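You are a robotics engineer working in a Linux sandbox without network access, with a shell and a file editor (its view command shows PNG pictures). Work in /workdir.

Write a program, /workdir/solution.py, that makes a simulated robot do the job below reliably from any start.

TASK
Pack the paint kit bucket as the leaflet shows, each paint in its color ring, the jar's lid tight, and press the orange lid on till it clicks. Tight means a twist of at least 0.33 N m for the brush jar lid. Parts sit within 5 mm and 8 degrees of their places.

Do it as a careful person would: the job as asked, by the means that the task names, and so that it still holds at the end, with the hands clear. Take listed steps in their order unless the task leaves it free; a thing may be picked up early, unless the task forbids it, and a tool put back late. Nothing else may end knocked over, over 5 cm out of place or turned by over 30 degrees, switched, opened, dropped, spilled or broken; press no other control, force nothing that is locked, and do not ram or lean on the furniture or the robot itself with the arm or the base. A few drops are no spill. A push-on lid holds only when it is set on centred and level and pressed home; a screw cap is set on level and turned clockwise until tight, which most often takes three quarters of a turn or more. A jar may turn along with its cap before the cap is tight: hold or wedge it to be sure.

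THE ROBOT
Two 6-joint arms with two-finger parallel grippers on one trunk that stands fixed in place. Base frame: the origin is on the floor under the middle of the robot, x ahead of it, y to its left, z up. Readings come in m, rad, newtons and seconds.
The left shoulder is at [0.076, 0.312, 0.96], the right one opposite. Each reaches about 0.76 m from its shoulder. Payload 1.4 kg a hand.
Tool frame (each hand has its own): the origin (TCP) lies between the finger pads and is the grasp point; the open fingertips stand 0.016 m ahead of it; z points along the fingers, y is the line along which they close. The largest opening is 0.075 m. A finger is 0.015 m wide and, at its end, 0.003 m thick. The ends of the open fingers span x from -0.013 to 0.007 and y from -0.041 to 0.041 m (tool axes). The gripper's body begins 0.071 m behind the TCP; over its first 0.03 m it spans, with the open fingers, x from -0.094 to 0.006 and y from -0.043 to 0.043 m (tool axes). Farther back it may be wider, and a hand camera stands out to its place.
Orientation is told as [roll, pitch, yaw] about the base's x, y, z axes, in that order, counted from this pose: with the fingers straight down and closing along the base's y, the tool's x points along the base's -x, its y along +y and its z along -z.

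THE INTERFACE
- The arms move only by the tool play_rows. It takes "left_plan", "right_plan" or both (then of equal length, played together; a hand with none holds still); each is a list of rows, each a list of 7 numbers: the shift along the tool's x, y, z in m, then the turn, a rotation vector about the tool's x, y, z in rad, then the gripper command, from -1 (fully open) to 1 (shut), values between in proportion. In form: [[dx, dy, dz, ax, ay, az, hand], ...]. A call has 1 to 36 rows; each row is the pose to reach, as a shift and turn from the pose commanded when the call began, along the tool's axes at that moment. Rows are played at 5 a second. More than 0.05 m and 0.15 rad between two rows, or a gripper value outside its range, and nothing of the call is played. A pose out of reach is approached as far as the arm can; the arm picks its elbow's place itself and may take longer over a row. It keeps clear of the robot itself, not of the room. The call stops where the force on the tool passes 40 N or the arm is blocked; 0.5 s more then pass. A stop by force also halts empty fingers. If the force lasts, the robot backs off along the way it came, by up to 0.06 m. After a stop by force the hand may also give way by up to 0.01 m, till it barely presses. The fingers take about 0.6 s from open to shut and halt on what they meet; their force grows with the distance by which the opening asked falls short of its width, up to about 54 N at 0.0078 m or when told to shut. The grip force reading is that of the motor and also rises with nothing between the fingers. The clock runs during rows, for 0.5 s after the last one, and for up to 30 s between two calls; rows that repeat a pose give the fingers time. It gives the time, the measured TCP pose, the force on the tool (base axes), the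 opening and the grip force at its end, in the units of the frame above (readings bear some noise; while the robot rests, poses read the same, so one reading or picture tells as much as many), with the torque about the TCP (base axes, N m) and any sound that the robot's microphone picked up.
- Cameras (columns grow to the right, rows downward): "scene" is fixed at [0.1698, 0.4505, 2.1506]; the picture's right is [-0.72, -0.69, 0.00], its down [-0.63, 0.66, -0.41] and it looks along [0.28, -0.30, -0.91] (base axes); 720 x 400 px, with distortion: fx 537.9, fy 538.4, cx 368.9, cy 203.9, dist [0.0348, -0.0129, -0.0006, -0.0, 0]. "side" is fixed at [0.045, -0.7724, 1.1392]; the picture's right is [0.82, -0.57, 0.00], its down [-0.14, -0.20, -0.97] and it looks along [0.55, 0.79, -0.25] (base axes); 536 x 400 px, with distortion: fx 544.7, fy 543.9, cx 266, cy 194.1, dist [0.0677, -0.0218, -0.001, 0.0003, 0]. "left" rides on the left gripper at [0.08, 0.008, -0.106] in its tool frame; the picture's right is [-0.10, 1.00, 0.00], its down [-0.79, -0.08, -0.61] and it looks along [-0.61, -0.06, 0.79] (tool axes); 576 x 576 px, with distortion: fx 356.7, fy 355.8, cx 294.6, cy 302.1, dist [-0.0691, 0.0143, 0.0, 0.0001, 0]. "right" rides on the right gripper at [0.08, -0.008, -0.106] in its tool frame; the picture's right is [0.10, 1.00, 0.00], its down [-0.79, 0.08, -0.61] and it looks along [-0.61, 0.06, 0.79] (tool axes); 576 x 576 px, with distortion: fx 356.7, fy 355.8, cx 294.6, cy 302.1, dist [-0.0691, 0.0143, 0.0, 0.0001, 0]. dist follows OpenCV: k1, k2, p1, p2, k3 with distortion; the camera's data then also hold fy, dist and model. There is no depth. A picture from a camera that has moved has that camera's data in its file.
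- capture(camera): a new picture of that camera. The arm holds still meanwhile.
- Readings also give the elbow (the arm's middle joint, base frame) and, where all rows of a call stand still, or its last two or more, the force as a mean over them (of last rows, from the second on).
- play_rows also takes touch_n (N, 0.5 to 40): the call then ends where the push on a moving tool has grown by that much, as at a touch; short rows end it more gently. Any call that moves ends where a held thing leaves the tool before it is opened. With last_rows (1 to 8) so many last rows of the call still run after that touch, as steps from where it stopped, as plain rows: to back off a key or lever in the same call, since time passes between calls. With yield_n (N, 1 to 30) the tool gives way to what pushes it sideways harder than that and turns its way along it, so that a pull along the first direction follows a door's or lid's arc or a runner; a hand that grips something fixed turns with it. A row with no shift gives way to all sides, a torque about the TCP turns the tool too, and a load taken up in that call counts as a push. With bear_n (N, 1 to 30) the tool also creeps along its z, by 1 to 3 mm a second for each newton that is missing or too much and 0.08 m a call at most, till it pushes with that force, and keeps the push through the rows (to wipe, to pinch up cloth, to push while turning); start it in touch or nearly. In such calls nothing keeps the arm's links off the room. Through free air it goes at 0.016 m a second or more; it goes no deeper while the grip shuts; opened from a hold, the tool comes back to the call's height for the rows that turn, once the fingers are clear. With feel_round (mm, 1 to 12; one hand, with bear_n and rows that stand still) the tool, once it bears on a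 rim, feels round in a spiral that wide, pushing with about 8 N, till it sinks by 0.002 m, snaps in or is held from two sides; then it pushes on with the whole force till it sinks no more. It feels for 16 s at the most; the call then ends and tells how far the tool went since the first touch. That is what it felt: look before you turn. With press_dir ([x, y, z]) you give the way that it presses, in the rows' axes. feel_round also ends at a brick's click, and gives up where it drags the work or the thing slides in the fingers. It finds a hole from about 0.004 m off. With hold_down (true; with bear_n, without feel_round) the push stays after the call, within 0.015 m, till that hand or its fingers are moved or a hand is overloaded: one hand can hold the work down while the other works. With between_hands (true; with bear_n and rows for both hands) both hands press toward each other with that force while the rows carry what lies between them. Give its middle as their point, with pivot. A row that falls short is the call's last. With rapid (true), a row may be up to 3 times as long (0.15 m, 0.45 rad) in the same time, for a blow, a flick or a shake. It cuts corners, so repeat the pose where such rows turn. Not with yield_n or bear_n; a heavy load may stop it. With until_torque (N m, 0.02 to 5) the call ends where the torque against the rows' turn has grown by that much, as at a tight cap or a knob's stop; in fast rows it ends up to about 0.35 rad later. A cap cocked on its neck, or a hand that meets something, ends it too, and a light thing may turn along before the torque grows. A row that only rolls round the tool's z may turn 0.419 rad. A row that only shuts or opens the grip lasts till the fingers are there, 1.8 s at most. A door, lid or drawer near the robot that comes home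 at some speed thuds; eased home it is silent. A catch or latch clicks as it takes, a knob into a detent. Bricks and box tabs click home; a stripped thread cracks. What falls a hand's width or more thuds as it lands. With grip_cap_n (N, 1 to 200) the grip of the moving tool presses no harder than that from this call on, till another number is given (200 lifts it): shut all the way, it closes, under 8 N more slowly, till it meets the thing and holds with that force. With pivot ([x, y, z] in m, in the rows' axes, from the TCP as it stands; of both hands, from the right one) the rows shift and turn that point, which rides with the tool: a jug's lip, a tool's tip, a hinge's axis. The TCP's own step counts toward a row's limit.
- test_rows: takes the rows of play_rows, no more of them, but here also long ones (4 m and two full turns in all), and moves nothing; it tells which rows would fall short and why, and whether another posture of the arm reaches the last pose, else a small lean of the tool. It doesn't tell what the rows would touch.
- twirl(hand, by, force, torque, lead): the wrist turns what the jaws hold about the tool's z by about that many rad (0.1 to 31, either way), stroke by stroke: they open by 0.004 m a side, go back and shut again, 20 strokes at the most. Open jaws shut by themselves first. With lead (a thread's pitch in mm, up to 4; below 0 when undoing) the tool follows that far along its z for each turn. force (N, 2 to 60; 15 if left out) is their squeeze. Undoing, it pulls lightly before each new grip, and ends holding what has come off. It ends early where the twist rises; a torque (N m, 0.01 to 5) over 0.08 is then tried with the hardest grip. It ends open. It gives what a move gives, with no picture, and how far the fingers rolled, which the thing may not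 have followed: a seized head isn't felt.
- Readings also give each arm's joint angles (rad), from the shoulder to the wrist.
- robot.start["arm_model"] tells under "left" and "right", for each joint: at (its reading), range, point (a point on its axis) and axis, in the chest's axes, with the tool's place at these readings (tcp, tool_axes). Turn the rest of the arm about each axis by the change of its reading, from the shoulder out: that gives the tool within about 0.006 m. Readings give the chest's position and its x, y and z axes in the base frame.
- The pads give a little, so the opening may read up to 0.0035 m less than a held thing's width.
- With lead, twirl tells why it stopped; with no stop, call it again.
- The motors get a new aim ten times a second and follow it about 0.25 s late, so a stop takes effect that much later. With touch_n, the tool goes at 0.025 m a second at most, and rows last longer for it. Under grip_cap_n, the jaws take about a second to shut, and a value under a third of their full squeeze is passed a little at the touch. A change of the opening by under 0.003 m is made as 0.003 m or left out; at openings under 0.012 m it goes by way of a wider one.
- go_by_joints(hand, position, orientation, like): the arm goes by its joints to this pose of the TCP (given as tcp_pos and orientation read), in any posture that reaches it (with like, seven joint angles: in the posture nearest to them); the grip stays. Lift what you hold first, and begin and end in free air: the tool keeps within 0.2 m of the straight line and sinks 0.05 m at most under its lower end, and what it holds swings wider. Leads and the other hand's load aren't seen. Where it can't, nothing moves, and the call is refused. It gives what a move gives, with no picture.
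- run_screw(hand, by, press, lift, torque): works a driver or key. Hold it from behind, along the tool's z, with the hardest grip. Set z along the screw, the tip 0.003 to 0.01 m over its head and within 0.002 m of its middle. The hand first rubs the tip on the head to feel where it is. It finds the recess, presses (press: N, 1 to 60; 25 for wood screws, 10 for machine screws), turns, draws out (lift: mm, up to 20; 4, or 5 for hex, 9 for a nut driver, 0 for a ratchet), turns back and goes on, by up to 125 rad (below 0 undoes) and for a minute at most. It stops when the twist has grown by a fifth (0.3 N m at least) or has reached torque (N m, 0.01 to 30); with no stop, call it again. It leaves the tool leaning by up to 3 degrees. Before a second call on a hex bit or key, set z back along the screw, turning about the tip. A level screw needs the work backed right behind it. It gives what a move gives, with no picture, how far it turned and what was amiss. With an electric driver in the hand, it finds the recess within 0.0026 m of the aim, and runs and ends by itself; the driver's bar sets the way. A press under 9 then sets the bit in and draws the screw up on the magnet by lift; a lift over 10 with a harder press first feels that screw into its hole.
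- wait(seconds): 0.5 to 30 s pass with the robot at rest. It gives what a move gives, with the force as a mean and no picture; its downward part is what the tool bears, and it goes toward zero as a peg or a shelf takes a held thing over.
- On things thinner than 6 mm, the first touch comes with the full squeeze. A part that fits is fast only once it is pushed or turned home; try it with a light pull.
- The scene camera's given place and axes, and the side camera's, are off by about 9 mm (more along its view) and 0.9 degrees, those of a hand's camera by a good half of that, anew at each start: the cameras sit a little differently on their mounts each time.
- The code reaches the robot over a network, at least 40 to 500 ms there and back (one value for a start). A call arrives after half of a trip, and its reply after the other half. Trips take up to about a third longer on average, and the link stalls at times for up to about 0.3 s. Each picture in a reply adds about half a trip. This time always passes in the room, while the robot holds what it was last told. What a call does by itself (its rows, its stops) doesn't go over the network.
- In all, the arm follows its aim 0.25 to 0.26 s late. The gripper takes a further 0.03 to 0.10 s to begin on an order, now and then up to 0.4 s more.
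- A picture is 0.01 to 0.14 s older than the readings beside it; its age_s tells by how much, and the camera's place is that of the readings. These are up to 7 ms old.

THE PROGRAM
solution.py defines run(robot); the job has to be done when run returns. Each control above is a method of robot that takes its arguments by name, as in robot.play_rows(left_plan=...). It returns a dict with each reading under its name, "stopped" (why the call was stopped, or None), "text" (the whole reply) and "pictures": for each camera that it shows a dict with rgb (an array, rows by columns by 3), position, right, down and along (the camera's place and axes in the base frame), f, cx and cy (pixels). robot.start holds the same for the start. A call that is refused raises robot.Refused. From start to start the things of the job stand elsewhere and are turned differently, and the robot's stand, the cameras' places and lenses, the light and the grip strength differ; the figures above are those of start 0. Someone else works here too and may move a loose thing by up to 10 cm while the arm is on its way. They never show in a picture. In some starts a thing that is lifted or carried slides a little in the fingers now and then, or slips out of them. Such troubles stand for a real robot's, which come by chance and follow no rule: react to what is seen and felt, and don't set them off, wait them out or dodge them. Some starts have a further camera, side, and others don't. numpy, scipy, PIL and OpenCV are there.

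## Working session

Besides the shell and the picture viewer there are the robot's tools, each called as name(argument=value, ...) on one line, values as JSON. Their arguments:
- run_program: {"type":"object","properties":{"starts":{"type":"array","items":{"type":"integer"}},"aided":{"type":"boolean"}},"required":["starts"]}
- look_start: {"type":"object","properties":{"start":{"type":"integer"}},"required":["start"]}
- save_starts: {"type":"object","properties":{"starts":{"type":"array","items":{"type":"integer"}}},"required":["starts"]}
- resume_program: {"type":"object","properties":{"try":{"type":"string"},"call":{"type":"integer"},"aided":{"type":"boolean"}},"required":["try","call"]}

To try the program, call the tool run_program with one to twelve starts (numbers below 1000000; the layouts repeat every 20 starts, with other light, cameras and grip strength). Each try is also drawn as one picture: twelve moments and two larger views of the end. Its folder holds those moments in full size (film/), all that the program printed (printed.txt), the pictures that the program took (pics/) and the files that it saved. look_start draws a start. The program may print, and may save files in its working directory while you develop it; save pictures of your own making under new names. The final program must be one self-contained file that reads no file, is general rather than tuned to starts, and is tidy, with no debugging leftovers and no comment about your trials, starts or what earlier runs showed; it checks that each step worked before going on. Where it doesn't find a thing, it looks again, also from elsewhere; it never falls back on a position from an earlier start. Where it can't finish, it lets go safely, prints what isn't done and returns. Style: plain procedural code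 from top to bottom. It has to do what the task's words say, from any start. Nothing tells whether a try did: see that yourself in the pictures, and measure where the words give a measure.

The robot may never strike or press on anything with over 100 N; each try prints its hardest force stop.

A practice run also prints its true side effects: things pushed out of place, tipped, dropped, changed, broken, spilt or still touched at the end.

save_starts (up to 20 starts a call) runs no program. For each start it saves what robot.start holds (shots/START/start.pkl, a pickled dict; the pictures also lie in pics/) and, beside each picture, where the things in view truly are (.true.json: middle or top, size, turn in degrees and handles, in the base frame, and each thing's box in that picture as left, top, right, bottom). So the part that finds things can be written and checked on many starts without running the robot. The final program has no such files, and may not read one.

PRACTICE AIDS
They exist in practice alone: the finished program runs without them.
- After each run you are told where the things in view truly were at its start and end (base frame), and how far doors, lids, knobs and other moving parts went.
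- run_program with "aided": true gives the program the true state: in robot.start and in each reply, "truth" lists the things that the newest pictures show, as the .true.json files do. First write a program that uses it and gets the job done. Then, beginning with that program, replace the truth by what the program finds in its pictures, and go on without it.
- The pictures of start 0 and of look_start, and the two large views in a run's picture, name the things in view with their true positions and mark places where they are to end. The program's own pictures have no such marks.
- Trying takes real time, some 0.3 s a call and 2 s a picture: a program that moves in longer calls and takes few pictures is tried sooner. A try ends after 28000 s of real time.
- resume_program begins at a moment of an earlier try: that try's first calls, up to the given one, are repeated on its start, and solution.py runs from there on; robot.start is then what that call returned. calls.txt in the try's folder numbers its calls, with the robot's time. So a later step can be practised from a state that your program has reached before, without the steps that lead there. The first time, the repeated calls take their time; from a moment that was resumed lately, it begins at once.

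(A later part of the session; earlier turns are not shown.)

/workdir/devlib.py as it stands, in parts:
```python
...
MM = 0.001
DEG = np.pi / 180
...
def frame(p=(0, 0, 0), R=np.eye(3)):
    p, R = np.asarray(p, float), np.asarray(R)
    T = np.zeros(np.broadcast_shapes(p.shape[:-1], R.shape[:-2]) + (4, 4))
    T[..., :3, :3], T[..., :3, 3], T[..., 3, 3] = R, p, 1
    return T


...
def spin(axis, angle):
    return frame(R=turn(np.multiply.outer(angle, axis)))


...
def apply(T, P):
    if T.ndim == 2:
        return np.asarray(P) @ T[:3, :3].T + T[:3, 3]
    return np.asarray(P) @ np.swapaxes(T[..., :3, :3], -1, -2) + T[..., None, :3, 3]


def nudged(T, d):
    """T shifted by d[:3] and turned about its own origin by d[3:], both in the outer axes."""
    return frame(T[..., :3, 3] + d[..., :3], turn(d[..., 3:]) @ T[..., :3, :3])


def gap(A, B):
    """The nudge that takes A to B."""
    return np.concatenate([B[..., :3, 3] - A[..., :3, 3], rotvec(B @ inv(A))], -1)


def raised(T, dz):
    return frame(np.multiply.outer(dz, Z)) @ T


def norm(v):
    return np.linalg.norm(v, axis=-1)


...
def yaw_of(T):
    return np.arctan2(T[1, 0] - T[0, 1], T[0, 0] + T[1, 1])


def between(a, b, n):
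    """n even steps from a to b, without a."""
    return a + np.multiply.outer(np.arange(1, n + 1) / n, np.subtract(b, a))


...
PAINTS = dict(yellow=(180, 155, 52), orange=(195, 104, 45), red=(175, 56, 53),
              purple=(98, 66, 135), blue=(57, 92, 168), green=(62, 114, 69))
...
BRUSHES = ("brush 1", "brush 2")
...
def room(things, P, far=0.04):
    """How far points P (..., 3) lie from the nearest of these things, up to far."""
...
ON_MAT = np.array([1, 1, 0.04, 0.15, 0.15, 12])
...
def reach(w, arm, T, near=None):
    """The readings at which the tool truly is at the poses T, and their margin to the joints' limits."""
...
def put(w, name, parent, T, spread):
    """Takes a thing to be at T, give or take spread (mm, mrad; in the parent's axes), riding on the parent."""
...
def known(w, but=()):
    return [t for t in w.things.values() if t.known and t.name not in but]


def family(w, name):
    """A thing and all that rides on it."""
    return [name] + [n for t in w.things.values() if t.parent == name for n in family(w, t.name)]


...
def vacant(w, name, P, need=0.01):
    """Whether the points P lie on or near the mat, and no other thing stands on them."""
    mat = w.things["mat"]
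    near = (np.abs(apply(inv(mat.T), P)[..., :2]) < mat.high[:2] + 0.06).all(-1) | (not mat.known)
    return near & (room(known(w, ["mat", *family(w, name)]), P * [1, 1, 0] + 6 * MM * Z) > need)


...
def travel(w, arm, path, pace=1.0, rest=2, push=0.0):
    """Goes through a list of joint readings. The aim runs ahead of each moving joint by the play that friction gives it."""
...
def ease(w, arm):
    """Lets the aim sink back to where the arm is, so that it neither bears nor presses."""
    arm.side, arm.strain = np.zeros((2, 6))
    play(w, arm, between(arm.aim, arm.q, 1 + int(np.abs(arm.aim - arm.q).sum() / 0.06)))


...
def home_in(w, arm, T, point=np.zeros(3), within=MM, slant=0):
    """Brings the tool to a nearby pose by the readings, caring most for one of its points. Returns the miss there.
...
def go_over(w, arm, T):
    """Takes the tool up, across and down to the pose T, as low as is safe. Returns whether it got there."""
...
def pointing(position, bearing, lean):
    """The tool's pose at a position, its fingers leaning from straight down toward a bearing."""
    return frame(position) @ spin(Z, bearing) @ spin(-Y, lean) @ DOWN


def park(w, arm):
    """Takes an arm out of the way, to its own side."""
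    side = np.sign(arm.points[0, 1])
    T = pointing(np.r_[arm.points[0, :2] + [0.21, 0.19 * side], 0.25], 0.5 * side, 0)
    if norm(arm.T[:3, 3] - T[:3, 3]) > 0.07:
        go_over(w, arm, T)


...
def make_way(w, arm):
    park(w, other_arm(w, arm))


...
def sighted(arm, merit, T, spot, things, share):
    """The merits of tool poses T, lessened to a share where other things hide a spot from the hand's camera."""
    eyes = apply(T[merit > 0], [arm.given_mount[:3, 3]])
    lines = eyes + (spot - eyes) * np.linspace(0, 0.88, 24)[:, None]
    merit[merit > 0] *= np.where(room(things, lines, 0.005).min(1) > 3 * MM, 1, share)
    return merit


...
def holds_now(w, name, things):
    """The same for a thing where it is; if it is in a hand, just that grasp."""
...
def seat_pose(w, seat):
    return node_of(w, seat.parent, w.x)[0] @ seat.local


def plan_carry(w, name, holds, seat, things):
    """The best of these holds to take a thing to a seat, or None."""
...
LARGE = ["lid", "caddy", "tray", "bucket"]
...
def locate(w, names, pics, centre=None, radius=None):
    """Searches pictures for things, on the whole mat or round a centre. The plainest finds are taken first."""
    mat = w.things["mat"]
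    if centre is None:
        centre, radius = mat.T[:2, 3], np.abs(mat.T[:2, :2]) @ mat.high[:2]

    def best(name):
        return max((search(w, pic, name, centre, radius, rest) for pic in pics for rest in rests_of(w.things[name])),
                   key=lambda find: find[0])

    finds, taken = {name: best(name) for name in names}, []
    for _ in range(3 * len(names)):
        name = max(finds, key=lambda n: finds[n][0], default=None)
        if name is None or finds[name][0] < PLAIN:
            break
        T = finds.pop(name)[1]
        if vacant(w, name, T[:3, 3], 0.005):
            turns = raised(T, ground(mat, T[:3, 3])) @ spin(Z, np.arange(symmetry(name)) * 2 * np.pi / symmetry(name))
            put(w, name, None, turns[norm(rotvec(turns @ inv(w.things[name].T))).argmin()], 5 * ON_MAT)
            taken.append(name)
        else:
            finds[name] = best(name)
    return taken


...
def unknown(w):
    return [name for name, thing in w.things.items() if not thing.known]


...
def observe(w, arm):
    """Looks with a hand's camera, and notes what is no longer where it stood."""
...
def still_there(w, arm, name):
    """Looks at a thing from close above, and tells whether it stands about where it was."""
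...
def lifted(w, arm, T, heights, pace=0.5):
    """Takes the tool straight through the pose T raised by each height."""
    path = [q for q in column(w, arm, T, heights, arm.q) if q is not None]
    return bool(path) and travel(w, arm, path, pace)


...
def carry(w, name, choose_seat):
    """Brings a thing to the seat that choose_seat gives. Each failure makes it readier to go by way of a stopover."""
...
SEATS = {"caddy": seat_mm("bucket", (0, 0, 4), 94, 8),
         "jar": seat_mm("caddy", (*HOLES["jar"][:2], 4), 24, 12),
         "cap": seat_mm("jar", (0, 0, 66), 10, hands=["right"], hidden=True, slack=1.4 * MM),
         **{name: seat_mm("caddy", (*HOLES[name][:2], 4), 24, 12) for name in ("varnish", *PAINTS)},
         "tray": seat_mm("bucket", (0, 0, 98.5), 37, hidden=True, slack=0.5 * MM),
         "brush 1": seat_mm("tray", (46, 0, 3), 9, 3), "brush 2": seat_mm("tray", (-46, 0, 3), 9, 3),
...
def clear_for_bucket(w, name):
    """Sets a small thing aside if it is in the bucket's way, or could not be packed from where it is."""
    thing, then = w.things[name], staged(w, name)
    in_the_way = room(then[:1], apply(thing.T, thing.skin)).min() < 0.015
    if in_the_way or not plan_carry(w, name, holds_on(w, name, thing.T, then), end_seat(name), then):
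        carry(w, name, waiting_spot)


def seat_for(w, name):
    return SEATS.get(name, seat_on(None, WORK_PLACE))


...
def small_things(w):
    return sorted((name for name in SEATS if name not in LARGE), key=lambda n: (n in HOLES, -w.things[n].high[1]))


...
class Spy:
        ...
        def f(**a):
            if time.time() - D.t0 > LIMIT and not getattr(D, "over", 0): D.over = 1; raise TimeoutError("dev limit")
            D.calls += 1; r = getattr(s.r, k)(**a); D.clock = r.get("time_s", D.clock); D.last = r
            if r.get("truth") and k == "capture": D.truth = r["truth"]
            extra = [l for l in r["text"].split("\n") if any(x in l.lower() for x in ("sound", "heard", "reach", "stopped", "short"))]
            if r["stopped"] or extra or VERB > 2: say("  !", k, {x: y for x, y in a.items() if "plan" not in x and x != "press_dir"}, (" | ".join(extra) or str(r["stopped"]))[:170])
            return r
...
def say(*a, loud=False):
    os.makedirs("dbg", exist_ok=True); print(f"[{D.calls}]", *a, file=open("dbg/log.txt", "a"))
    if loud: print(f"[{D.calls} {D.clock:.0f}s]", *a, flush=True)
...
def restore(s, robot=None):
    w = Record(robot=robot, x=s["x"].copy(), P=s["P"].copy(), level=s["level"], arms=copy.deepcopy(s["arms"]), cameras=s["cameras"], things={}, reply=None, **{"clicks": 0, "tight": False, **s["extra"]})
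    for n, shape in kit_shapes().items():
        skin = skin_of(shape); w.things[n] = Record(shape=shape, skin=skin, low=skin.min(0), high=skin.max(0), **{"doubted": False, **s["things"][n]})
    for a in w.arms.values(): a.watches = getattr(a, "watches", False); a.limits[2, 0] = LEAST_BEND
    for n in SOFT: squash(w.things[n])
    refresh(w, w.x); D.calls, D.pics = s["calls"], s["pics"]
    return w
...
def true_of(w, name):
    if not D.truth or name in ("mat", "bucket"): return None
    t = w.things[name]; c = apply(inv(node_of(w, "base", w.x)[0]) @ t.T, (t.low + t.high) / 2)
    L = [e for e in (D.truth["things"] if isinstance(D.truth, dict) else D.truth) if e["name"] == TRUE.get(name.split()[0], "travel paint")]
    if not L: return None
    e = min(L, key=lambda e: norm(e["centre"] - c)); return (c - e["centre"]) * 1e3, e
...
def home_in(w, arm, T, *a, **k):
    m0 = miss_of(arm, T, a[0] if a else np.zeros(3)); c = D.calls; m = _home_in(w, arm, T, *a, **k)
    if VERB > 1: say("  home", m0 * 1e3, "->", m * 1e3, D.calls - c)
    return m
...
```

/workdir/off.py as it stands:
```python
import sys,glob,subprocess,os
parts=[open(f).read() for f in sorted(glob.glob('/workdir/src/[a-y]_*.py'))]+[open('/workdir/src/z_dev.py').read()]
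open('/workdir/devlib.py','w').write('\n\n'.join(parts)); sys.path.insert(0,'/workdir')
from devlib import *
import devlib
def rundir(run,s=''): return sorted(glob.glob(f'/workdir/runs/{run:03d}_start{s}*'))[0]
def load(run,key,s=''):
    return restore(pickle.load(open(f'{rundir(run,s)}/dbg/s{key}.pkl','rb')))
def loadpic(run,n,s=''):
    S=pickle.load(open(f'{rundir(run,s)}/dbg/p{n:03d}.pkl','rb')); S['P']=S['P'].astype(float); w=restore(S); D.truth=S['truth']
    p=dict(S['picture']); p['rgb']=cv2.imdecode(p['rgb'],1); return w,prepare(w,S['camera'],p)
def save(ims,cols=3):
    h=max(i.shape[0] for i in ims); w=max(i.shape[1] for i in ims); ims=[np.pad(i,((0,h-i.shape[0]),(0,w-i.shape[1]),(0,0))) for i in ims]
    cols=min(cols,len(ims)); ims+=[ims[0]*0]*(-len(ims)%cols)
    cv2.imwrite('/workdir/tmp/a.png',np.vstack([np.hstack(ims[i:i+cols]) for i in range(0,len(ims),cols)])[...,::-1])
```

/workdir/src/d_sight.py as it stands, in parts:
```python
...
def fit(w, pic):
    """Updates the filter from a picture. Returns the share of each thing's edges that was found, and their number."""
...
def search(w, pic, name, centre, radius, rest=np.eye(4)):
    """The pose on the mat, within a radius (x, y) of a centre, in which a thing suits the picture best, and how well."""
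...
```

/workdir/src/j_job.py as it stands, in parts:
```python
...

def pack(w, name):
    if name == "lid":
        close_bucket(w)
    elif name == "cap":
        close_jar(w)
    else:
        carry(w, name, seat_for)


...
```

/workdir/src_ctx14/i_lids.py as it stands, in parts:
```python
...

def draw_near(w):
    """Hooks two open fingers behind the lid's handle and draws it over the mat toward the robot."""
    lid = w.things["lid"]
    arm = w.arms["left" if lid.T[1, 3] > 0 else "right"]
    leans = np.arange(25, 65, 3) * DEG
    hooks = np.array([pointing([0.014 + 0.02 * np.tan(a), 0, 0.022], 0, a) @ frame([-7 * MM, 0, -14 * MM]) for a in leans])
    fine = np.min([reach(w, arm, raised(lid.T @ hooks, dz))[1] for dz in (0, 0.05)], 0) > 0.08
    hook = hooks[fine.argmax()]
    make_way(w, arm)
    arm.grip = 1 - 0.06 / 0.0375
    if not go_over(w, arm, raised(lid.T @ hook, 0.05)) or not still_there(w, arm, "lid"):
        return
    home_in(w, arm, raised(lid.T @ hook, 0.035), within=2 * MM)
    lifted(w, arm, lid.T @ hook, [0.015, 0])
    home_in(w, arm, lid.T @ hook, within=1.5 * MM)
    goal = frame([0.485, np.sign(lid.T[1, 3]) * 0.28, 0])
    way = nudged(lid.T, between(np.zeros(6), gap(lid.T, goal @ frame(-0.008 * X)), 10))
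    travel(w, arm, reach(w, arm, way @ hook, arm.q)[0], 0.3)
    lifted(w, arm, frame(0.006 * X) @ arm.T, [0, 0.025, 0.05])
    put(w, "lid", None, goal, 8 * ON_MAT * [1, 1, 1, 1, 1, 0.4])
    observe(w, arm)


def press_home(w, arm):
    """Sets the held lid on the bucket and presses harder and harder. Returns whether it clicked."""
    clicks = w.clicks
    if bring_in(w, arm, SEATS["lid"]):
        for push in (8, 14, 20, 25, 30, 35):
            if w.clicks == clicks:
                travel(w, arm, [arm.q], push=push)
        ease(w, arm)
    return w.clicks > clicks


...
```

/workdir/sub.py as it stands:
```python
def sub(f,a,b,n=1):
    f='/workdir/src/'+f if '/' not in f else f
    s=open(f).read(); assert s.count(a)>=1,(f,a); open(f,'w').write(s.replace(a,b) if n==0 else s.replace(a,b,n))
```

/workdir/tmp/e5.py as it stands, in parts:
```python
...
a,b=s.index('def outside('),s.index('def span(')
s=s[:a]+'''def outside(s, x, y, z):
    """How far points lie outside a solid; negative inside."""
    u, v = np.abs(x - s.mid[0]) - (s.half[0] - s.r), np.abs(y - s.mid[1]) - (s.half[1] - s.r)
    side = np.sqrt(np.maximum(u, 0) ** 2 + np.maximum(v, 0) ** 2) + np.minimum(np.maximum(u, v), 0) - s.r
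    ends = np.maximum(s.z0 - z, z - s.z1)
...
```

```bash
cd /workdir; cat > tmp/x.py <<'E'
from off import *
pics=[]
for n in (2,3,4,5):
    v,pic=loadpic(58,n,'72'); fit(v,pic); pics.append(pic)
mat=v.things['mat']; c,r=mat.T[:2,3],np.abs(mat.T[:2,:2])@mat.high[:2]
for rep in range(3):
  for i,pic in enumerate(pics):
    if i in (0,2) and rep: continue
    s,T=search(v,pic,'brush 1',c,r); print(i,round(s,2),T[:3,3]*1e3,round(yaw_of(T)/DEG,1))
print(locate(v,unknown(v),pics))
for n in BRUSHES: print(v.things[n].T[:3,3]*1e3, yaw_of(v.things[n].T)/DEG)
E
./r tmp/x.py; sed -n '/^def best_twist/,/^def fit/p' src/d_sight.py
```

```text
0 1.21 [498.5 -10.6   0. ] -3.6
1 1.11 [447.  -14.4  -0. ] -1.3
2 0.14 [506.1 -83.9   0. ] 5.6
3 1.08 [451.3 -10.5   0. ] 0.0
1 1.11 [446.9 -15.    0. ] -0.9
3 1.11 [451.4 -11.4   0. ] -0.6
1 1.1 [502.4 -14.9   0. ] -1.3
3 1.14 [507.5 -11.2   0. ] -1.1
['red', 'cap', 'dauber 1', 'orange', 'dauber 2', 'blue', 'green', 'yellow', 'brush 1', 'brush 2', 'jar', 'purple', 'varnish']
[497.9 -10.6   0. ] -5.310008361102277
[446.9 -14.5   0. ] -1.441208929336902
def best_twist(w, pic, C, edges, spread):
    """The small motion of some edge points, drawn from a covariance of twists, that suits the picture best."""
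    values, vectors = np.linalg.eigh(spread)
    root, P = vectors * np.sqrt(np.maximum(values, 0)), edges.P
    stray = max(norm(project(pic, C, P + t[:3] + np.cross(t[3:], P)) - project(pic, C, P)).mean() for t in root.T)
    best, scale = np.zeros(6), 1.2
    while stray * scale > 1.5:
        draws = np.r_[[best], best + scale * w.random.normal(size=(1500 if stray * scale > 6 else 300, 6))]
        twists = draws @ root.T
        moved = apply(frame(twists[:, :3], np.eye(3) + np.cross(np.eye(3), twists[:, None, 3:])), P)
        width = 8 if stray * scale > 20 else 4 if stray * scale > 6 else 2
        best = draws[(likeness(pic, C, moved, edges, width) - 0.002 * (draws ** 2).sum(1)).argmax()]
        scale *= 0.4
    return root @ best


def find_edges(pic, uv, n, step, width):
    """For each point the offset along n of the edge most like the expected one, and how sure that is.

    Shade can make the brighter side the darker one, so such an edge counts too, though less.
    """
    s = np.arange(-width - 2, width + 2.1)
    line = uv[:, None] + s[:, None] * n[:, None]
    rgb = sum(sample(pic.image, line + k * n[:, None, ::-1] * [-1, 1]) for k in (-1.5, 0, 1.5)) / 3
    tones = tone(rgb)
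    seen, raw = tones[:, 2:] - tones[:, :-2], norm(rgb[:, 2:] - rgb[:, :-2])
    size = norm(seen)
    like, shaded = (np.clip(((unit(seen) * unit(step * sign)[:, None]).sum(-1) - 0.3) / 0.6, 0, 1) for sign in (1, [-1, 1, 1]))
    peak = np.pad((raw[:, 1:-1] >= raw[:, :-2]) & (raw[:, 1:-1] > raw[:, 2:]), ((0, 0), (1, 1)))
    wanted = np.clip(0.3 * norm(step), 0.04, 0.25)[:, None]
    unhidden = sample(pic.clear, line[:, 1:-1]) > 0.99
    score = peak * unhidden * np.maximum(like, 0.7 * shaded) * size ** 2 / (size ** 2 + wanted ** 2)
    i = np.clip((score * np.exp(-0.5 * (s[1:-1] / (0.8 * width)) ** 2)).argmax(1), 1, raw.shape[1] - 2)
    k = np.arange(len(uv))
    a, b, c = raw[k, i - 1], raw[k, i], raw[k, i + 1]
    return s[1:-1][i] + np.clip(0.5 * (a - c) / np.minimum(a - 2 * b + c, -1e-6), -0.5, 0.5), score[k, i]


def rough_fit(w, pic):
    """A first guess of the unknowns: the camera is lined up with the scene, then each unsure thing by itself."""
    x, things = w.x.copy(), known(w)
    C, view = camera_node(w, pic.camera, x)
    standing = [t for t in things if t.parent not in HANDS]
    edges = visible_edges(pic, C, standing, things, 250)
    if len(edges.who) > 20:
        G = np.mean([w.things[name].G for name in edges.who], 0) - view
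        spread = G @ w.P @ G.T
        x += w.P @ G.T @ np.linalg.solve(spread + 1e-10 * np.eye(6), best_twist(w, pic, C, edges, spread))
    for thing in things:
        own = w.P[np.ix_(thing.slot, thing.slot)]
        if np.trace(own[:3, :3]) > (1.5 * MM) ** 2:
            refresh(w, x)
            C, G = camera_node(w, pic.camera, x)[0], thing.G[:, thing.slot]
            edges = visible_edges(pic, C, [w.things[name] for name in family(w, thing.name)], things, 80)
            if len(edges.who) > 12:
                x[thing.slot] += np.linalg.solve(G, best_twist(w, pic, C, edges, G @ own @ G.T))
    return x


def fit(w, pic):
```

```bash
cd /workdir; python - <<'E'
from sub import sub
sub('src/g_find.py','''        if vacant(w, name, T[:3, 3], 0.005):
            turns''','''        if vacant(w, name, T[:3, 3], 0.005) and all(norm((w.things[other].T - T)[:2, 3]) > 0.02 for other in taken):
            turns''')
E
cat > tmp/ps.py <<'E'
from off import *
import devlib,sys,glob,time
seed0=int(os.environ.get('SEED',0)); N=int(os.environ.get('N',10)); FULL=int(os.environ.get('FULL',0))
snaps=sorted(glob.glob('/workdir/runs/05[028]_start*/dbg/s0.pkl'))
log=[]
def jitter(rng,T,mm,deg): return frame(np.r_[rng.normal(0,mm*MM,2),0])@frame(T[:3,3])@spin(Z,rng.normal(0,deg*DEG))@frame(R=T[:3,:3])
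def take_(w,name,plan):
    t=w.things[name]; others=known(w,family(w,name))
    blind=sighted(plan.arm,np.array([1.0]),plan.tool[None],apply(t.T,t.high*[0,0,.7]),others,0.0)[0]==0
    log.append(f"{name}:{plan.arm.name[0]}{plan.merit:.1f}"+('BLIND' if blind else ''))
    plan.arm.test=name
    return not blind
def set_(w,arm,seat):
    name=arm.test; T=seat_pose(w,seat)
    if seat.parent is None: T=jitter(rng,T,2.5 if name!='bucket' else 5,2.5); log[-1]+='>(%d,%d)'%tuple(T[:2,3]*1e3)
    put(w,name,seat.parent,T,ON_MAT); return True
devlib.take,devlib.set_down=take_,set_; devlib.settle_doubts=lambda w:None
for seed in range(seed0,seed0+N):
    rng=np.random.default_rng(seed); f=snaps[rng.integers(len(snaps))]; w=restore(pickle.load(open(f,'rb'))); log.clear(); t0=time.time()
    if norm((w.things['brush 1'].T-w.things['brush 2'].T)[:2,3])<0.03: continue
    shift=frame(np.r_[rng.normal(0,4*MM,2),0])
    for t in known(w): put(w,t.name,None,jitter(rng,shift@t.T,2,1 if t.name in (*LARGE,'mat') else 2),ON_MAT)
    if rng.random()<0.3:
        n=rng.choice([*SEATS,'bucket']); t=w.things[n]
        for _ in range(100):
            a=rng.uniform(0,6.3); T=frame(np.r_[np.cos(a),np.sin(a),0]*rng.uniform(.04,.1))@t.T
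            if room(known(w,['mat',n]),apply(T,t.skin)).min()>0.004 and vacant(w,n,T[:3,3]): put(w,n,None,T,ON_MAT); log.append(f'MOVED {n} (%d,%d)'%tuple(T[:2,3]*1e3)); break
    res='ok'
    try:
        for n in small_things(w): clear_for_bucket(w,n)
        log.append('|')
        for n in ['bucket',*SEATS][:-1]:
            if n in ('cap','tray'): b=w.things['bucket']; put(w,'bucket',None,jitter(rng,b.T,6,2),ON_MAT)
            if n in ('varnish',*PAINTS) and not FULL: put(w,n,'caddy',seat_pose(w,SEATS[n]),ON_MAT); continue
            carry(w,n,seat_for)
    except RuntimeError as e: res='FAIL '+str(e)
    print(seed,f[14:25],res,round(time.time()-t0),' '.join(log),flush=True)
E
cat r; (SEED=0 N=14 FULL=1 ./r tmp/ps.py > tmp/ps0.txt 2>&1 &) ; sleep 3; SEED=100 N=14 timeout 560 ./r tmp/ps.py > tmp/ps1.txt 2>&1; cut -c1-420 tmp/ps0.txt tmp/ps1.txt
```

```text
#!/bin/bash
cd /workdir; python - < "$1" "${@:2}"
0 058_start74 ok 23 brush 1:r5.6>(453,-429) brush 2:r4.9>(409,-231) cap:r4.9>(420,-392) dauber 1:r5.5>(411,137) dauber 2:r5.5>(413,-330) | bucket:l5.2>(451,-20) caddy:r5.3 jar:l4.5 cap:r4.3 varnish:l4.6 yellow:l4.8 orange:l5.0 red:l3.9 purple:l3.9 blue:l4.6 green:l4.9 tray:r5.2 brush 1:r4.1 brush 2:r4.4 dauber 1:l5.4 dauber 2:r5.6
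1 052_start50 ok 17 brush 1:r5.1>(454,-434) brush 2:r5.6>(417,-327) cap:r5.3>(590,-424) dauber 1:r5.5>(423,114) dauber 2:r5.6>(421,-182) | bucket:r5.2>(458,-28) caddy:r5.3 jar:l4.4 cap:r3.6 varnish:l4.5 yellow:l4.6 orange:l4.9 red:l3.5 purple:l3.4 blue:l4.4 green:l4.7 tray:r4.9 brush 1:r4.2 brush 2:r4.6 dauber 1:l5.5 dauber 2:r5.4
2 058_start74 ok 18 brush 1:r5.6>(454,-430) brush 2:r5.1>(408,-250) cap:r5.1>(420,-396) dauber 1:l5.5>(399,149) dauber 2:r5.5>(573,-426) | bucket:l5.2>(457,-30) caddy:r5.3 jar:l4.4 cap:r4.3 varnish:l4.6 yellow:l4.8 orange:l5.0 red:l3.8 purple:l3.5 blue:l4.6 green:l4.8 tray:r5.2 brush 1:r4.2 brush 2:r4.6 dauber 1:l5.6 dauber 2:r5.5
3 058_start73 ok 20 brush 1:r5.3>(397,-253) brush 2:r5.6>(441,-424) cap:r5.2>(399,-376) dauber 1:r5.5>(392,123) dauber 2:r5.6>(561,-421) | bucket:l5.5>(449,-28) caddy:r5.3 jar:l4.5 cap:r4.3 varnish:l4.6 yellow:l4.8 orange:l4.9 red:l3.9 purple:l3.4 blue:l4.4 green:l4.7 tray:r5.2 brush 1:r4.1 brush 2:r4.5 dauber 1:l5.4 dauber 2:r5.5
4 058_start70 ok 24 brush 1:r5.3>(455,-420) brush 2:r5.3>(417,-310) cap:r5.3>(582,-421) dauber 1:r5.5>(423,129) dauber 2:r5.7>(428,-169) | bucket:r5.2>(464,-31) caddy:r5.3 jar:l4.2 cap:r3.7 varnish:l4.5 yellow:l4.5 orange:l4.9 red:l3.6 purple:l3.4 blue:l4.3 green:l4.7 tray:r5.0 brush 1:r4.2 brush 2:r4.6 dauber 1:l5.5 dauber 2:r3.9
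5 058_start66 ok 23 MOVED dauber 1 (419,-210) brush 1:r5.6>(461,-428) brush 2:r5.1>(419,-320) cap:r5.0>(439,-165) dauber 2:r5.3>(577,-427) | bucket:l5.2>(459,-36) caddy:r5.3 jar:l4.4 cap:r3.9>(472,-371) cap:r4.3 varnish:l4.6 yellow:l4.8 orange:l5.0 red:l3.8 purple:l3.4 blue:l4.6 green:l4.7 tray:r4.8 brush 1:r4.2 brush 2:r4.6 dauber 1:r5.4 dauber 2:r5.4
6 052_start49 ok 24 brush 1:r5.6>(472,-434) brush 2:r5.1>(425,-255) cap:r4.9>(432,-398) dauber 1:r5.5>(414,115) dauber 2:r5.5>(584,-431) | bucket:l5.2>(455,-34) caddy:r5.3 jar:l4.4 cap:r4.3 varnish:l4.6 yellow:l4.8 orange:l5.0 red:l3.6 purple:l3.4 blue:l4.6 green:l4.7 tray:r4.8 brush 1:r4.1 brush 2:r4.6 dauber 1:l5.5 dauber 2:r5.4
7 058_start78 ok 17 brush 1:r5.1>(414,-247) brush 2:r5.6>(449,-425) cap:r5.3>(413,-378) dauber 1:r5.6>(567,-431) dauber 2:r5.7>(542,-408) | bucket:l5.2>(454,-23) caddy:r5.1 jar:l4.4 cap:r4.3 varnish:l4.6 yellow:l4.8 orange:l5.0 red:l3.6 purple:l3.4 blue:l4.6 green:l4.7 tray:r4.9 brush 1:r3.9 brush 2:r4.6 dauber 1:r5.3 dauber 2:r5.6
8 058_start69 ok 18 brush 1:r5.1>(406,-261) brush 2:r5.6>(445,-426) cap:r5.5>(578,-428) dauber 1:r5.5>(400,136) dauber 2:r5.7>(408,-382) | bucket:l5.2>(464,-31) caddy:r5.3 jar:l4.4 cap:r5.5>(453,-338) cap:r4.3 varnish:l4.4 yellow:l4.5 orange:l4.8 red:l3.6 purple:l3.4 blue:l4.2 green:l4.6 tray:r5.0 brush 1:r3.9 brush 2:r4.4 dauber 1:l5.5 dauber 2:r5.5
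9 052_start48 ok 25 MOVED dauber 2 (400,-200) brush 1:r5.6>(448,-435) brush 2:r5.1>(407,-325) cap:r5.1>(441,-168) dauber 1:r5.5>(416,128) | bucket:r5.2>(457,-37) caddy:r5.3 jar:l4.1 cap:r4.2>(464,-313) cap:r4.3 varnish:l4.3 yellow:l4.4 orange:l4.8 red:l3.8 purple:l3.3 blue:l3.9 green:l4.5 tray:r5.2 brush 1:r4.0 brush 2:r4.5 dauber 1:l5.3 dauber 2:r5.6
10 058_start71 ok 31 brush 1:r5.6>(445,-434) brush 2:r5.0>(399,-289) cap:r5.5>(566,-425) dauber 1:r5.5>(398,128) dauber 2:r5.6>(404,-398) | bucket:r5.5>(457,-32) caddy:r5.3 jar:l4.3 cap:r4.3 varnish:l4.4 yellow:l4.6 orange:l4.8 red:l3.8 purple:l3.4 blue:l4.1 green:l4.5 tray:r5.2 brush 1:r4.1 brush 2:r4.6 dauber 1:l5.5 dauber 2:r5.6
11 050_start37 ok 18 brush 1:r5.5>(442,-433) brush 2:r5.4>(409,-326) cap:r5.2>(579,-428) dauber 1:r5.5>(419,131) dauber 2:r5.7>(412,-228) | bucket:l5.2>(458,-23) caddy:r5.3 jar:l4.4 cap:r3.8 varnish:l4.6 yellow:l4.8 orange:l5.0 red:l3.6 purple:l3.8 blue:l4.8 green:l4.8 tray:r5.1 brush 1:r3.8 brush 2:r4.6 dauber 1:l5.5 dauber 2:r5.6
12 052_start55 ok 15 brush 1:r5.6>(418,-235) brush 2:r5.3>(453,-420) cap:r5.0>(414,-375) dauber 1:r5.5>(426,138) dauber 2:r5.6>(572,-425) | bucket:l5.2>(458,-23) caddy:r5.3 jar:l4.4 cap:r4.3 varnish:l4.6 yellow:l4.7 orange:l4.8 red:l3.7 purple:l3.4 blue:l4.4 green:l4.7 tray:r4.8 brush 1:r3.9 brush 2:r4.5 dauber 1:l5.5 dauber 2:r5.5
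13 058_start76 ok 16 brush 1:r5.1>(438,-429) brush 2:r5.2>(399,-238) cap:r5.4>(567,-414) dauber 1:r5.5>(391,120) dauber 2:r5.7>(394,-393) | bucket:r5.5>(453,-33) caddy:r5.3 jar:l4.4 cap:r4.4 varnish:l4.6 yellow:l4.8 orange:l5.0 red:l3.5 purple:l3.4 blue:l4.5 green:l4.7 tray:r5.2 brush 1:r4.1 brush 2:r4.6 dauber 1:l5.5 dauber 2:r5.6
100 058_start71 ok 24 MOVED dauber 2 (486,-94) brush 1:r5.6>(450,-418) brush 2:r5.0>(412,-240) cap:r5.5>(574,-414) dauber 1:r5.5>(400,130) dauber 2:r5.7>(412,-384) | bucket:l5.2>(453,-28) caddy:r5.3 jar:l4.4 cap:r4.2 tray:r5.2 brush 1:r4.0 brush 2:r4.6 dauber 1:l5.5 dauber 2:r5.6
101 050_start44 ok 25 MOVED bucket (664,-26) brush 1:r5.6>(448,-425) brush 2:r5.2>(409,-318) cap:r5.3>(576,-415) dauber 1:l5.5>(407,233) dauber 2:r5.7>(406,-171) | bucket:l4.8>(453,-40) caddy:r5.4 jar:l4.1 cap:r4.5 tray:r5.2 brush 1:r4.2 brush 2:r4.6 dauber 1:l5.4 dauber 2:r3.8
102 052_start48 ok 26 brush 1:r5.6>(464,-418) brush 2:r5.1>(424,-236) cap:r5.2>(585,-416) dauber 1:r5.5>(422,133) dauber 2:r5.7>(414,-381) | bucket:r5.2>(452,-27) caddy:r5.3 jar:l4.4 cap:r5.5>(467,-343) cap:r4.3 tray:r4.9 brush 1:r4.2 brush 2:r4.6 dauber 1:l5.4 dauber 2:r5.6
103 052_start52 ok 22 MOVED orange (570,462) brush 1:r5.1>(401,-308) brush 2:r5.6>(440,-423) cap:l5.4>(409,-182) dauber 1:l5.5>(432,432) dauber 2:r5.6>(556,-426) | bucket:l5.2>(454,-21) caddy:r5.3 jar:l4.5 cap:r4.2 tray:r5.0 brush 1:r3.9 brush 2:r4.6 dauber 1:l5.6 dauber 2:r5.6
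104 058_start69 ok 23 MOVED dauber 2 (564,-173) brush 1:r5.1>(413,-255) brush 2:r5.6>(463,-421) cap:r5.2>(582,-419) dauber 1:l5.5>(410,344) | bucket:l5.2>(456,-21) caddy:r5.3 jar:l4.5 cap:r5.5>(454,-364) cap:r4.3 tray:r4.8 brush 1:r3.9 brush 2:r4.4 dauber 1:l5.5 dauber 2:r5.3
105 050_start43 FAIL the tray could not be brought to its place 25 MOVED tray (750,-324) brush 1:r5.6>(458,-417) brush 2:r5.1>(415,-238) cap:r5.5>(590,-413) dauber 1:r5.3>(457,140) dauber 2:r5.7>(417,-376) | bucket:l5.2>(458,-31) caddy:r5.3 jar:l4.4 cap:r3.9
106 052_start52 ok 24 brush 1:r5.1>(412,-252) brush 2:r5.6>(449,-423) cap:r4.7>(411,-384) dauber 1:r5.5>(423,141) dauber 2:r5.6>(560,-424) | bucket:l5.2>(452,-31) caddy:r5.3 jar:l4.4 cap:r4.3 tray:r4.8 brush 1:r4.2 brush 2:r4.6 dauber 1:l5.5 dauber 2:r5.6
107 050_start36 ok 26 brush 1:r5.6>(448,-422) brush 2:r4.8>(396,-330) cap:r5.5>(567,-424) dauber 1:l5.5>(400,224) dauber 2:r5.6>(572,-199) | bucket:r5.5>(453,-28) caddy:r5.3 jar:l4.4 cap:r4.5 tray:r5.2 brush 1:r4.2 brush 2:r4.6 dauber 1:l5.6 dauber 2:r5.5
108 050_start33 ok 18 MOVED dauber 2 (475,-114) brush 1:r5.1>(452,-421) brush 2:r5.6>(410,-241) cap:r5.1>(590,-412) dauber 1:r5.4>(461,144) dauber 2:r5.7>(415,-377) | bucket:l5.2>(459,-40) caddy:r5.3 jar:l4.4 cap:r3.7 tray:r4.9 brush 1:r4.1 brush 2:r4.6 dauber 1:l5.6 dauber 2:r5.6
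109 052_start52 ok 13 brush 1:r5.1>(423,-250) brush 2:r5.6>(465,-430) cap:r5.1>(593,-423) dauber 1:r5.5>(421,129) dauber 2:r5.6>(424,-379) | bucket:r5.1>(456,-28) caddy:r5.3 jar:l4.4 cap:r3.5 tray:r4.8 brush 1:r4.2 brush 2:r4.6 dauber 1:l5.4 dauber 2:r5.6
110 052_start54 ok 23 MOVED lid (738,278) brush 1:r5.6>(453,-425) brush 2:r5.1>(416,-292) cap:r5.3>(582,-414) dauber 1:r5.4>(410,115) dauber 2:r5.7>(411,-178) | bucket:l5.2>(447,-31) caddy:r5.3 jar:l4.4 cap:r4.2 tray:r5.1 brush 1:r4.1 brush 2:r4.6 dauber 1:l5.5 dauber 2:r5.3
111 052_start50 ok 17 brush 1:r5.1>(521,-442) brush 2:l5.1>(407,369) cap:r4.9>(426,-175) dauber 1:r5.7>(423,-405) dauber 2:r5.4>(581,-401) | bucket:r5.2>(450,-37) caddy:r5.3 jar:l4.4 cap:r4.8>(437,-330) cap:r4.3 tray:r5.2 brush 1:r4.2 brush 2:l4.3 dauber 1:r5.4 dauber 2:r5.5
112 050_start39 ok 17 brush 1:r5.6>(486,-424) brush 2:l5.1>(406,306) cap:r5.2>(602,-419) dauber 1:l5.5>(413,143) dauber 2:r5.6>(439,-384) | bucket:l5.2>(456,-39) caddy:r5.2 jar:l4.4 cap:r5.5>(452,-318) cap:r4.3 tray:r4.8 brush 1:r3.9 brush 2:l4.3 dauber 1:l5.6 dauber 2:r5.6
113 050_start43 ok 15 MOVED jar (556,225) brush 1:r5.6>(466,-434) brush 2:r5.1>(415,-234) cap:r5.4>(591,-417) dauber 1:r5.2>(402,226) dauber 2:r5.7>(420,-400) | bucket:l5.2>(463,-26) caddy:r5.3 jar:l4.3 cap:r3.3 tray:r5.2 brush 1:r3.9 brush 2:r4.4 dauber 1:l5.5 dauber 2:r5.6
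```

```bash
cd /workdir; (SEED=200 N=100 ./r tmp/ps.py > tmp/ps0.txt 2>&1 &); for d in runs/0[0-9][0-9]_*/dbg/log.txt; do python3 - $d <<'E'
import sys,re
L=open(sys.argv[1]).read().split('\n'); lost=-99
for i,l in enumerate(L):
    if 'LOST' in l or 'INJECT' in l: lost=i
    m=re.search(r'found_anew (.*) by \[(.*)\]',l)
    if m and i-lost>40:
        v=[float(x) for x in m[2].split()]
        if (v[0]**2+v[1]**2)**.5>28: print(sys.argv[1][5:16],m[1],v[:2])
E
done
```

```text
050_start33 dauber 2 [-45.2, 78.7]
050_start35 lid [6.1, -95.4]
052_start46 caddy [-34.4, 10.8]
052_start53 caddy [-23.5, 18.4]
052_start54 lid [9.2, -52.6]
052_start56 brush 2 [-64.2, -4.5]
058_start72 brush 2 [-55.8, 1.0]
058_start73 dauber 1 [53.3, 73.2]
058_start74 tray [21.4, 75.9]
058_start75 dauber 1 [74.0, -34.1]
```

```bash
cd /workdir; cat > tmp/x.py <<'E'
from off import *
w=load(58,24,'70'); m=w.things['mat']; print(m.T[:2,3],m.high)
t=w.things['tray']; T0=t.T; print(T0[:2,3], w.arms['right'].points[0])
for dy in (-0.07,0,0.07):
  o=''
  for dx in (0.02,0.03,0.04,0.05,0.06,0.07,0.08,0.1):
    put(w,'tray',None,frame((dx,dy,0))@T0,ON_MAT); th=known(w,['tray'])
    H=holds_now(w,'tray',th); p=plan_carry(w,'tray',H,SEATS['tray'],th)
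    o+=f' {dx}:{sum(len(h.merit) for h in H)}/{p and (round(float(p.merit),1),int(np.arccos(-p.tool[2,2])/DEG))}'
  print('tray',dy,o)
w=load(58,29,'70'); lid=w.things['lid']; T0=lid.T; print(T0[:2,3]); arm=w.arms['left']
leans = np.arange(25, 65, 3) * DEG
hooks = np.array([pointing([0.014 + 0.02 * np.tan(a), 0, 0.022], 0, a) @ frame([-7 * MM, 0, -14 * MM]) for a in leans])
for dy in (-0.07,0,0.07):
  o=''
  for dx in (0,0.02,0.03,0.04,0.05,0.06,0.07,0.08,0.1):
    T=frame((dx,dy,0))@T0
    fine = np.min([reach(w, arm, raised(T @ hooks, dz))[1] for dz in (0, 0.05)], 0) > 0.08
    put(w,'lid',None,T,ON_MAT); th=known(w,['lid']); H=holds_now(w,'lid',th)
    o+=f' {dx}:{(leans[fine]/DEG).round()[:1]}/{sum(len(h.merit) for h in H)}'
  print('lid',dy,o)
w=load(58,13,'70'); T0=w.things['bucket'].T
for dy in (-0.04,0,0.04):
  o=''
  for dx in (0.02,0.04,0.06,0.08,0.1):
    put(w,'bucket',None,frame((dx,dy,0))@T0,ON_MAT); th=known(w,['bucket'])
    H=holds_now(w,'bucket',th); p=plan_carry(w,'bucket',H,seat_for(w,'bucket'),th)
    o+=f' {dx}:{sum(len(h.merit) for h in H)}/{p and (round(float(p.merit),1),int(np.arccos(-p.tool[2,2])/DEG))}'
  print('bucket',dy,o)
E
./r tmp/x.py
```

```text
[ 0.6 -0. ] [0.2 0.4 0. ]
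[ 0.7 -0.3] [ 0.1 -0.3  0.9]
tray -0.07  0.02:2/(4.8, 45) 0.03:2/(4.5, 52) 0.04:1/(4.5, 52) 0.05:1/(4.5, 52) 0.06:0/None 0.07:0/None 0.08:0/None 0.1:0/None
tray 0  0.02:2/(4.8, 45) 0.03:2/(4.8, 45) 0.04:1/(4.5, 52) 0.05:1/(4.5, 52) 0.06:1/(4.2, 52) 0.07:0/None 0.08:0/None 0.1:0/None
tray 0.07  0.02:2/(4.8, 45) 0.03:2/(4.6, 45) 0.04:1/(4.5, 52) 0.05:1/(4.5, 52) 0.06:1/(3.9, 52) 0.07:0/None 0.08:0/None 0.1:0/None
[0.7 0.3]
lid -0.07  0:[46.]/0 0.02:[52.]/0 0.03:[58.]/0 0.04:[61.]/0 0.05:[]/0 0.06:[]/0 0.07:[]/0 0.08:[]/0 0.1:[]/0
lid 0  0:[46.]/0 0.02:[52.]/0 0.03:[55.]/0 0.04:[58.]/0 0.05:[64.]/0 0.06:[]/0 0.07:[]/0 0.08:[]/0 0.1:[]/0
lid 0.07  0:[46.]/0 0.02:[52.]/0 0.03:[55.]/0 0.04:[58.]/0 0.05:[]/0 0.06:[]/0 0.07:[]/0 0.08:[]/0 0.1:[]/0
bucket -0.04  0.02:17/(5.2, 37) 0.04:12/(4.8, 45) 0.06:9/(4.8, 45) 0.08:6/(4.5, 52) 0.1:3/(4.2, 60)
bucket 0  0.02:17/(4.8, 45) 0.04:13/(4.8, 45) 0.06:9/(4.5, 52) 0.08:5/(4.5, 52) 0.1:2/(4.2, 60)
bucket 0.04  0.02:17/(4.8, 45) 0.04:13/(4.8, 45) 0.06:9/(4.5, 52) 0.08:5/(4.5, 52) 0.1:2/(4.2, 60)
```

```bash
cd /workdir; cut -c1-400 tmp/ps0.txt | grep "FAIL\|BLIND\|Trace\|Error"; wc -l tmp/ps0.txt; ./sm 58 70 | tail -9; grep -n "STEP 24\|STEP 29" runs/058_start71/dbg/log.txt; python -c "
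import pickle,sys
sys.path.insert(0,'.')
from off import *
for k in (24,29): print(pickle.load(open(f'runs/058_start71/dbg/s{k}.pkl','rb'))['calls'])"; sed -n '/STEP 29/,$p' runs/058_start71/dbg/log.txt | cut -c1-160
```

```text
3 tmp/ps0.txt
22 blue [537] L22/-3 v 
23 green [562] L22/-3 v 
24 tray [594] R37/-0 xxv 
25 brush 1 [678] R30/1 v 
26 brush 2 [708] R0/90 v 
27 dauber 1 [740] R30/0 xxxv 
28 dauber 2 [806] R20/-45 v 
29 lid [833] draw_near L37/-90 xxv {play_rows {} heard: snap} END real 2669 

311:[578] == STEP 24 pack tray real 1791
385:[724] == STEP 29 pack lid real 2162
578
724
[724] == STEP 29 pack lid real 2162
[727]   look 180 l all 0.90 low:
[733]   look 181 l all 0.84 low:
[733] draw_near -> None
[733] take lid at [482.2 279.6  -0.5] left merit 5.2 lean 37 bearing -91
[737]   look 182 l all 0.89 low: | lid 0.93/125
[741]   look 183 l all 0.72 low: | lid 0.72/107
[746]   shut 13.3
[746] take -> True
[751]   look 184 l all 0.90 low: | lid 0.89/105
[752]   look 185 r all 0.57 low: | lid 0.51/264
[755]   look 186 l all 0.91 low: | lid 0.89/105
[756]   look 187 r all 0.77 low: | lid 0.70/259
[758]   look 188 l all 0.92 low: | lid 0.92/106
[759]   look 189 r all 0.64 low: | lid 0.58/260
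[763]   look 190 l all 0.93 low: | lid 0.92/106
[763]   lower True from [0.9 0.3 2.1] to [ 0.9 -0.2  0.7] q2 0.96 drop 0 Fz -0.9->4.6
[767]   ! play_rows {} heard: snap
[768] press_home -> True
[772]   look 191 l all 0.94 low: | lid 0.92/118
[774] END real 2287
```

```bash
cd /workdir; python - <<'E'
import re
s=open('src/i_lids.py').read()
a=s.index('def draw_near'); b=s.index('def press_home')
s=s[:a]+'''def draw_near(w, name):
    """Draws a flat thing over the mat toward the robot with two open fingers.

    They hook behind the lid's handle if they reach that far. Else they press on the thing's near half.
    """
    thing = w.things[name]
    arm = w.arms["left" if thing.T[1, 3] > 0 else "right"]
    leans = np.arange(25, 65, 3) * DEG
    ways = [((0.014 + 0.02 * np.tan(lean), 0, 0.022), lean, 0) for lean in leans if name == "lid"]
    ways += [((-0.045, 0, 0.011), lean, 8) for lean in leans]
    hooks = np.array([pointing(tip, 0, lean) @ frame([-7 * MM, 0, -14 * MM]) for tip, lean, _ in ways])
    k = (np.min([reach(w, arm, raised(thing.T @ hooks, dz))[1] for dz in (0, 0.05)], 0) > 0.08).argmax()
    hook, push = hooks[k], ways[k][2]
    make_way(w, arm)
    arm.grip = 1 - 0.06 / 0.0375
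    if not go_over(w, arm, raised(thing.T @ hook, 0.05)) or not still_there(w, arm, name):
        return
    home_in(w, arm, raised(thing.T @ hook, 0.035), within=2 * MM)
    lifted(w, arm, thing.T @ hook, [0.015, 0])
    home_in(w, arm, thing.T @ hook, within=1.5 * MM)
    goal = frame(thing.T[:3, 3] - 0.07 * X if push else [0.485, np.sign(thing.T[1, 3]) * 0.28, 0])
    way = nudged(thing.T, between(np.zeros(6), gap(thing.T, goal @ frame(-0.008 * X)), 10))
    travel(w, arm, [arm.q, *reach(w, arm, way @ hook, arm.q)[0]], 0.3, push=push)
    if push:
        ease(w, arm)
    lifted(w, arm, frame(0.006 * X) @ arm.T, [0, 0.025, 0.05])
    put(w, name, None, goal, 8 * ON_MAT * [1, 1, 1, 1, 1, 0.4])
    observe(w, arm)


'''+s[b:]
s=s.replace('            draw_near(w)\n','            draw_near(w, "lid")\n')
open('src/i_lids.py','w').write(s)
from sub import sub
sub('src/j_job.py','''def pack(w, name):
    if name == "lid":''','''def pack(w, name):
    if name == "tray" and w.things[name].parent is None and not holds_now(w, name, known(w, [name])):
        draw_near(w, name)
    if name == "lid":''')
E
cat > tmp/far.py <<'E'
def shove(w, name, dx):
    thing = w.things[name]
    arm = w.arms["left" if thing.T[1, 3] > 0 else "right"]
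    hook = pointing((-0.045 if name == "tray" else -0.06, 0, 0.011), 0, 55 * DEG) @ frame([-7 * MM, 0, -14 * MM])
    make_way(w, arm); arm.grip = 1 - 0.06 / 0.0375
    go_over(w, arm, raised(thing.T @ hook, 0.05)); still_there(w, arm, name)
    lifted(w, arm, thing.T @ hook, [0.015, 0])
    goal = frame(thing.T[:3, 3] + dx * X)
    way = nudged(thing.T, between(np.zeros(6), gap(thing.T, goal), 10))
    travel(w, arm, [arm.q, *reach(w, arm, way @ hook, arm.q)[0]], 0.3, push=8); ease(w, arm)
    lifted(w, arm, arm.T, [0.025, 0.05]); park(w, arm)
    w.robot.capture(camera="scene"); say("TRUE", name, true_of(w, name)[1]["centre"], loud=True)
_pack = pack
DONE = set()
def pack(w, name):
    if name in ("tray", "lid") and name not in DONE:
        DONE.add(name); shove(w, name, 0.095)
    _pack(w, name)
E
python build.py dev VERB=1 "RESUME=('058_start71',24)" tmp/far.py; cut -c1-400 tmp/ps0.txt | grep "FAIL\|BLIND\|Trace\|Error"; wc -l tmp/ps0.txt
```

```text
5 tmp/ps0.txt
```

resume_program(try="058_start71", call=578, aided=true)

```text
start 71: the program ran to its end; ended at 1672 s after 256 calls; force stops 0; side effects: none; picture: runs/059_start71/film.png
truly, at the start (base frame, m): paint caddy middle [0.505, -0.29, 0.791], turned -90.0 degrees; travel paint middle [0.455, 0.253, 0.79], turned -16.0 degrees; travel paint middle [0.525, 0.385, 0.79], turned 95.0 degrees; travel paint middle [0.455, 0.385, 0.79], turned -90.0 degrees; travel paint middle [0.525, 0.253, 0.79], turned 169.0 degrees; travel paint middle [0.455, 0.187, 0.79], turned 21.0 degrees; travel paint middle [0.455, 0.319, 0.79], turned -53.0 degrees; varnish bottle middle [0.525, 0.319, 0.79], turned -10.0 degrees; brush jar middle [0.525, 0.187, 0.787], turned -90.0 degrees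; brush tray middle [0.68, -0.295, 0.766], turned -90.0 degrees; short foam brush middle [0.445, -0.01, 0.757], turned -90.0 degrees; sponge dauber middle [0.45, -0.14, 0.764], turned -90.0 degrees; short foam brush middle [0.5, -0.01, 0.757], turned -90.0 degrees; sponge dauber middle [0.515, -0.14, 0.764], turned -90.0 degrees; brush jar lid middle [0.455, 0.13, 0.757], turned -90.0 degrees; paint kit lid middle [0.665, 0.285, 0.768], turned -90.0 degrees
truly, at the end (base frame, m): paint caddy middle [0.469, -0.029, 0.795], turned -92.0 degrees; travel paint middle [0.432, 0.043, 0.798], turned -107.0 degrees; travel paint middle [0.43, -0.003, 0.798], turned -16.0 degrees; travel paint middle [0.429, -0.049, 0.798], turned 167.0 degrees; travel paint middle [0.51, 0.038, 0.798], turned -175.0 degrees; travel paint middle [0.509, -0.007, 0.798], turned -13.0 degrees; travel paint middle [0.507, -0.052, 0.798], turned -97.0 degrees; varnish bottle middle [0.505, -0.098, 0.798], turned -62.0 degrees; brush jar middle [0.43, -0.096, 0.795], turned -155.0 degrees; brush tray middle [0.47, -0.028, 0.864], turned -93.0 degrees; short foam brush middle [0.516, -0.031, 0.859], turned -93.0 degrees; sponge dauber middle [0.474, 0.04, 0.866], turned 101.0 degrees; short foam brush middle [0.424, -0.028, 0.859], turned -92.0 degrees; sponge dauber middle [0.466, -0.094, 0.866], turned 26.0 degrees; brush jar lid middle [0.43, -0.096, 0.829], turned -178.0 degrees; paint kit lid middle [0.47, -0.028, 0.893], turned -93.0 degrees
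[588 1190s] TRUE tray [0.76, -0.293, 0.766]
[768 1539s] TRUE lid [0.721, 0.285, 0.768]
[834 1672s] END real 1758
```

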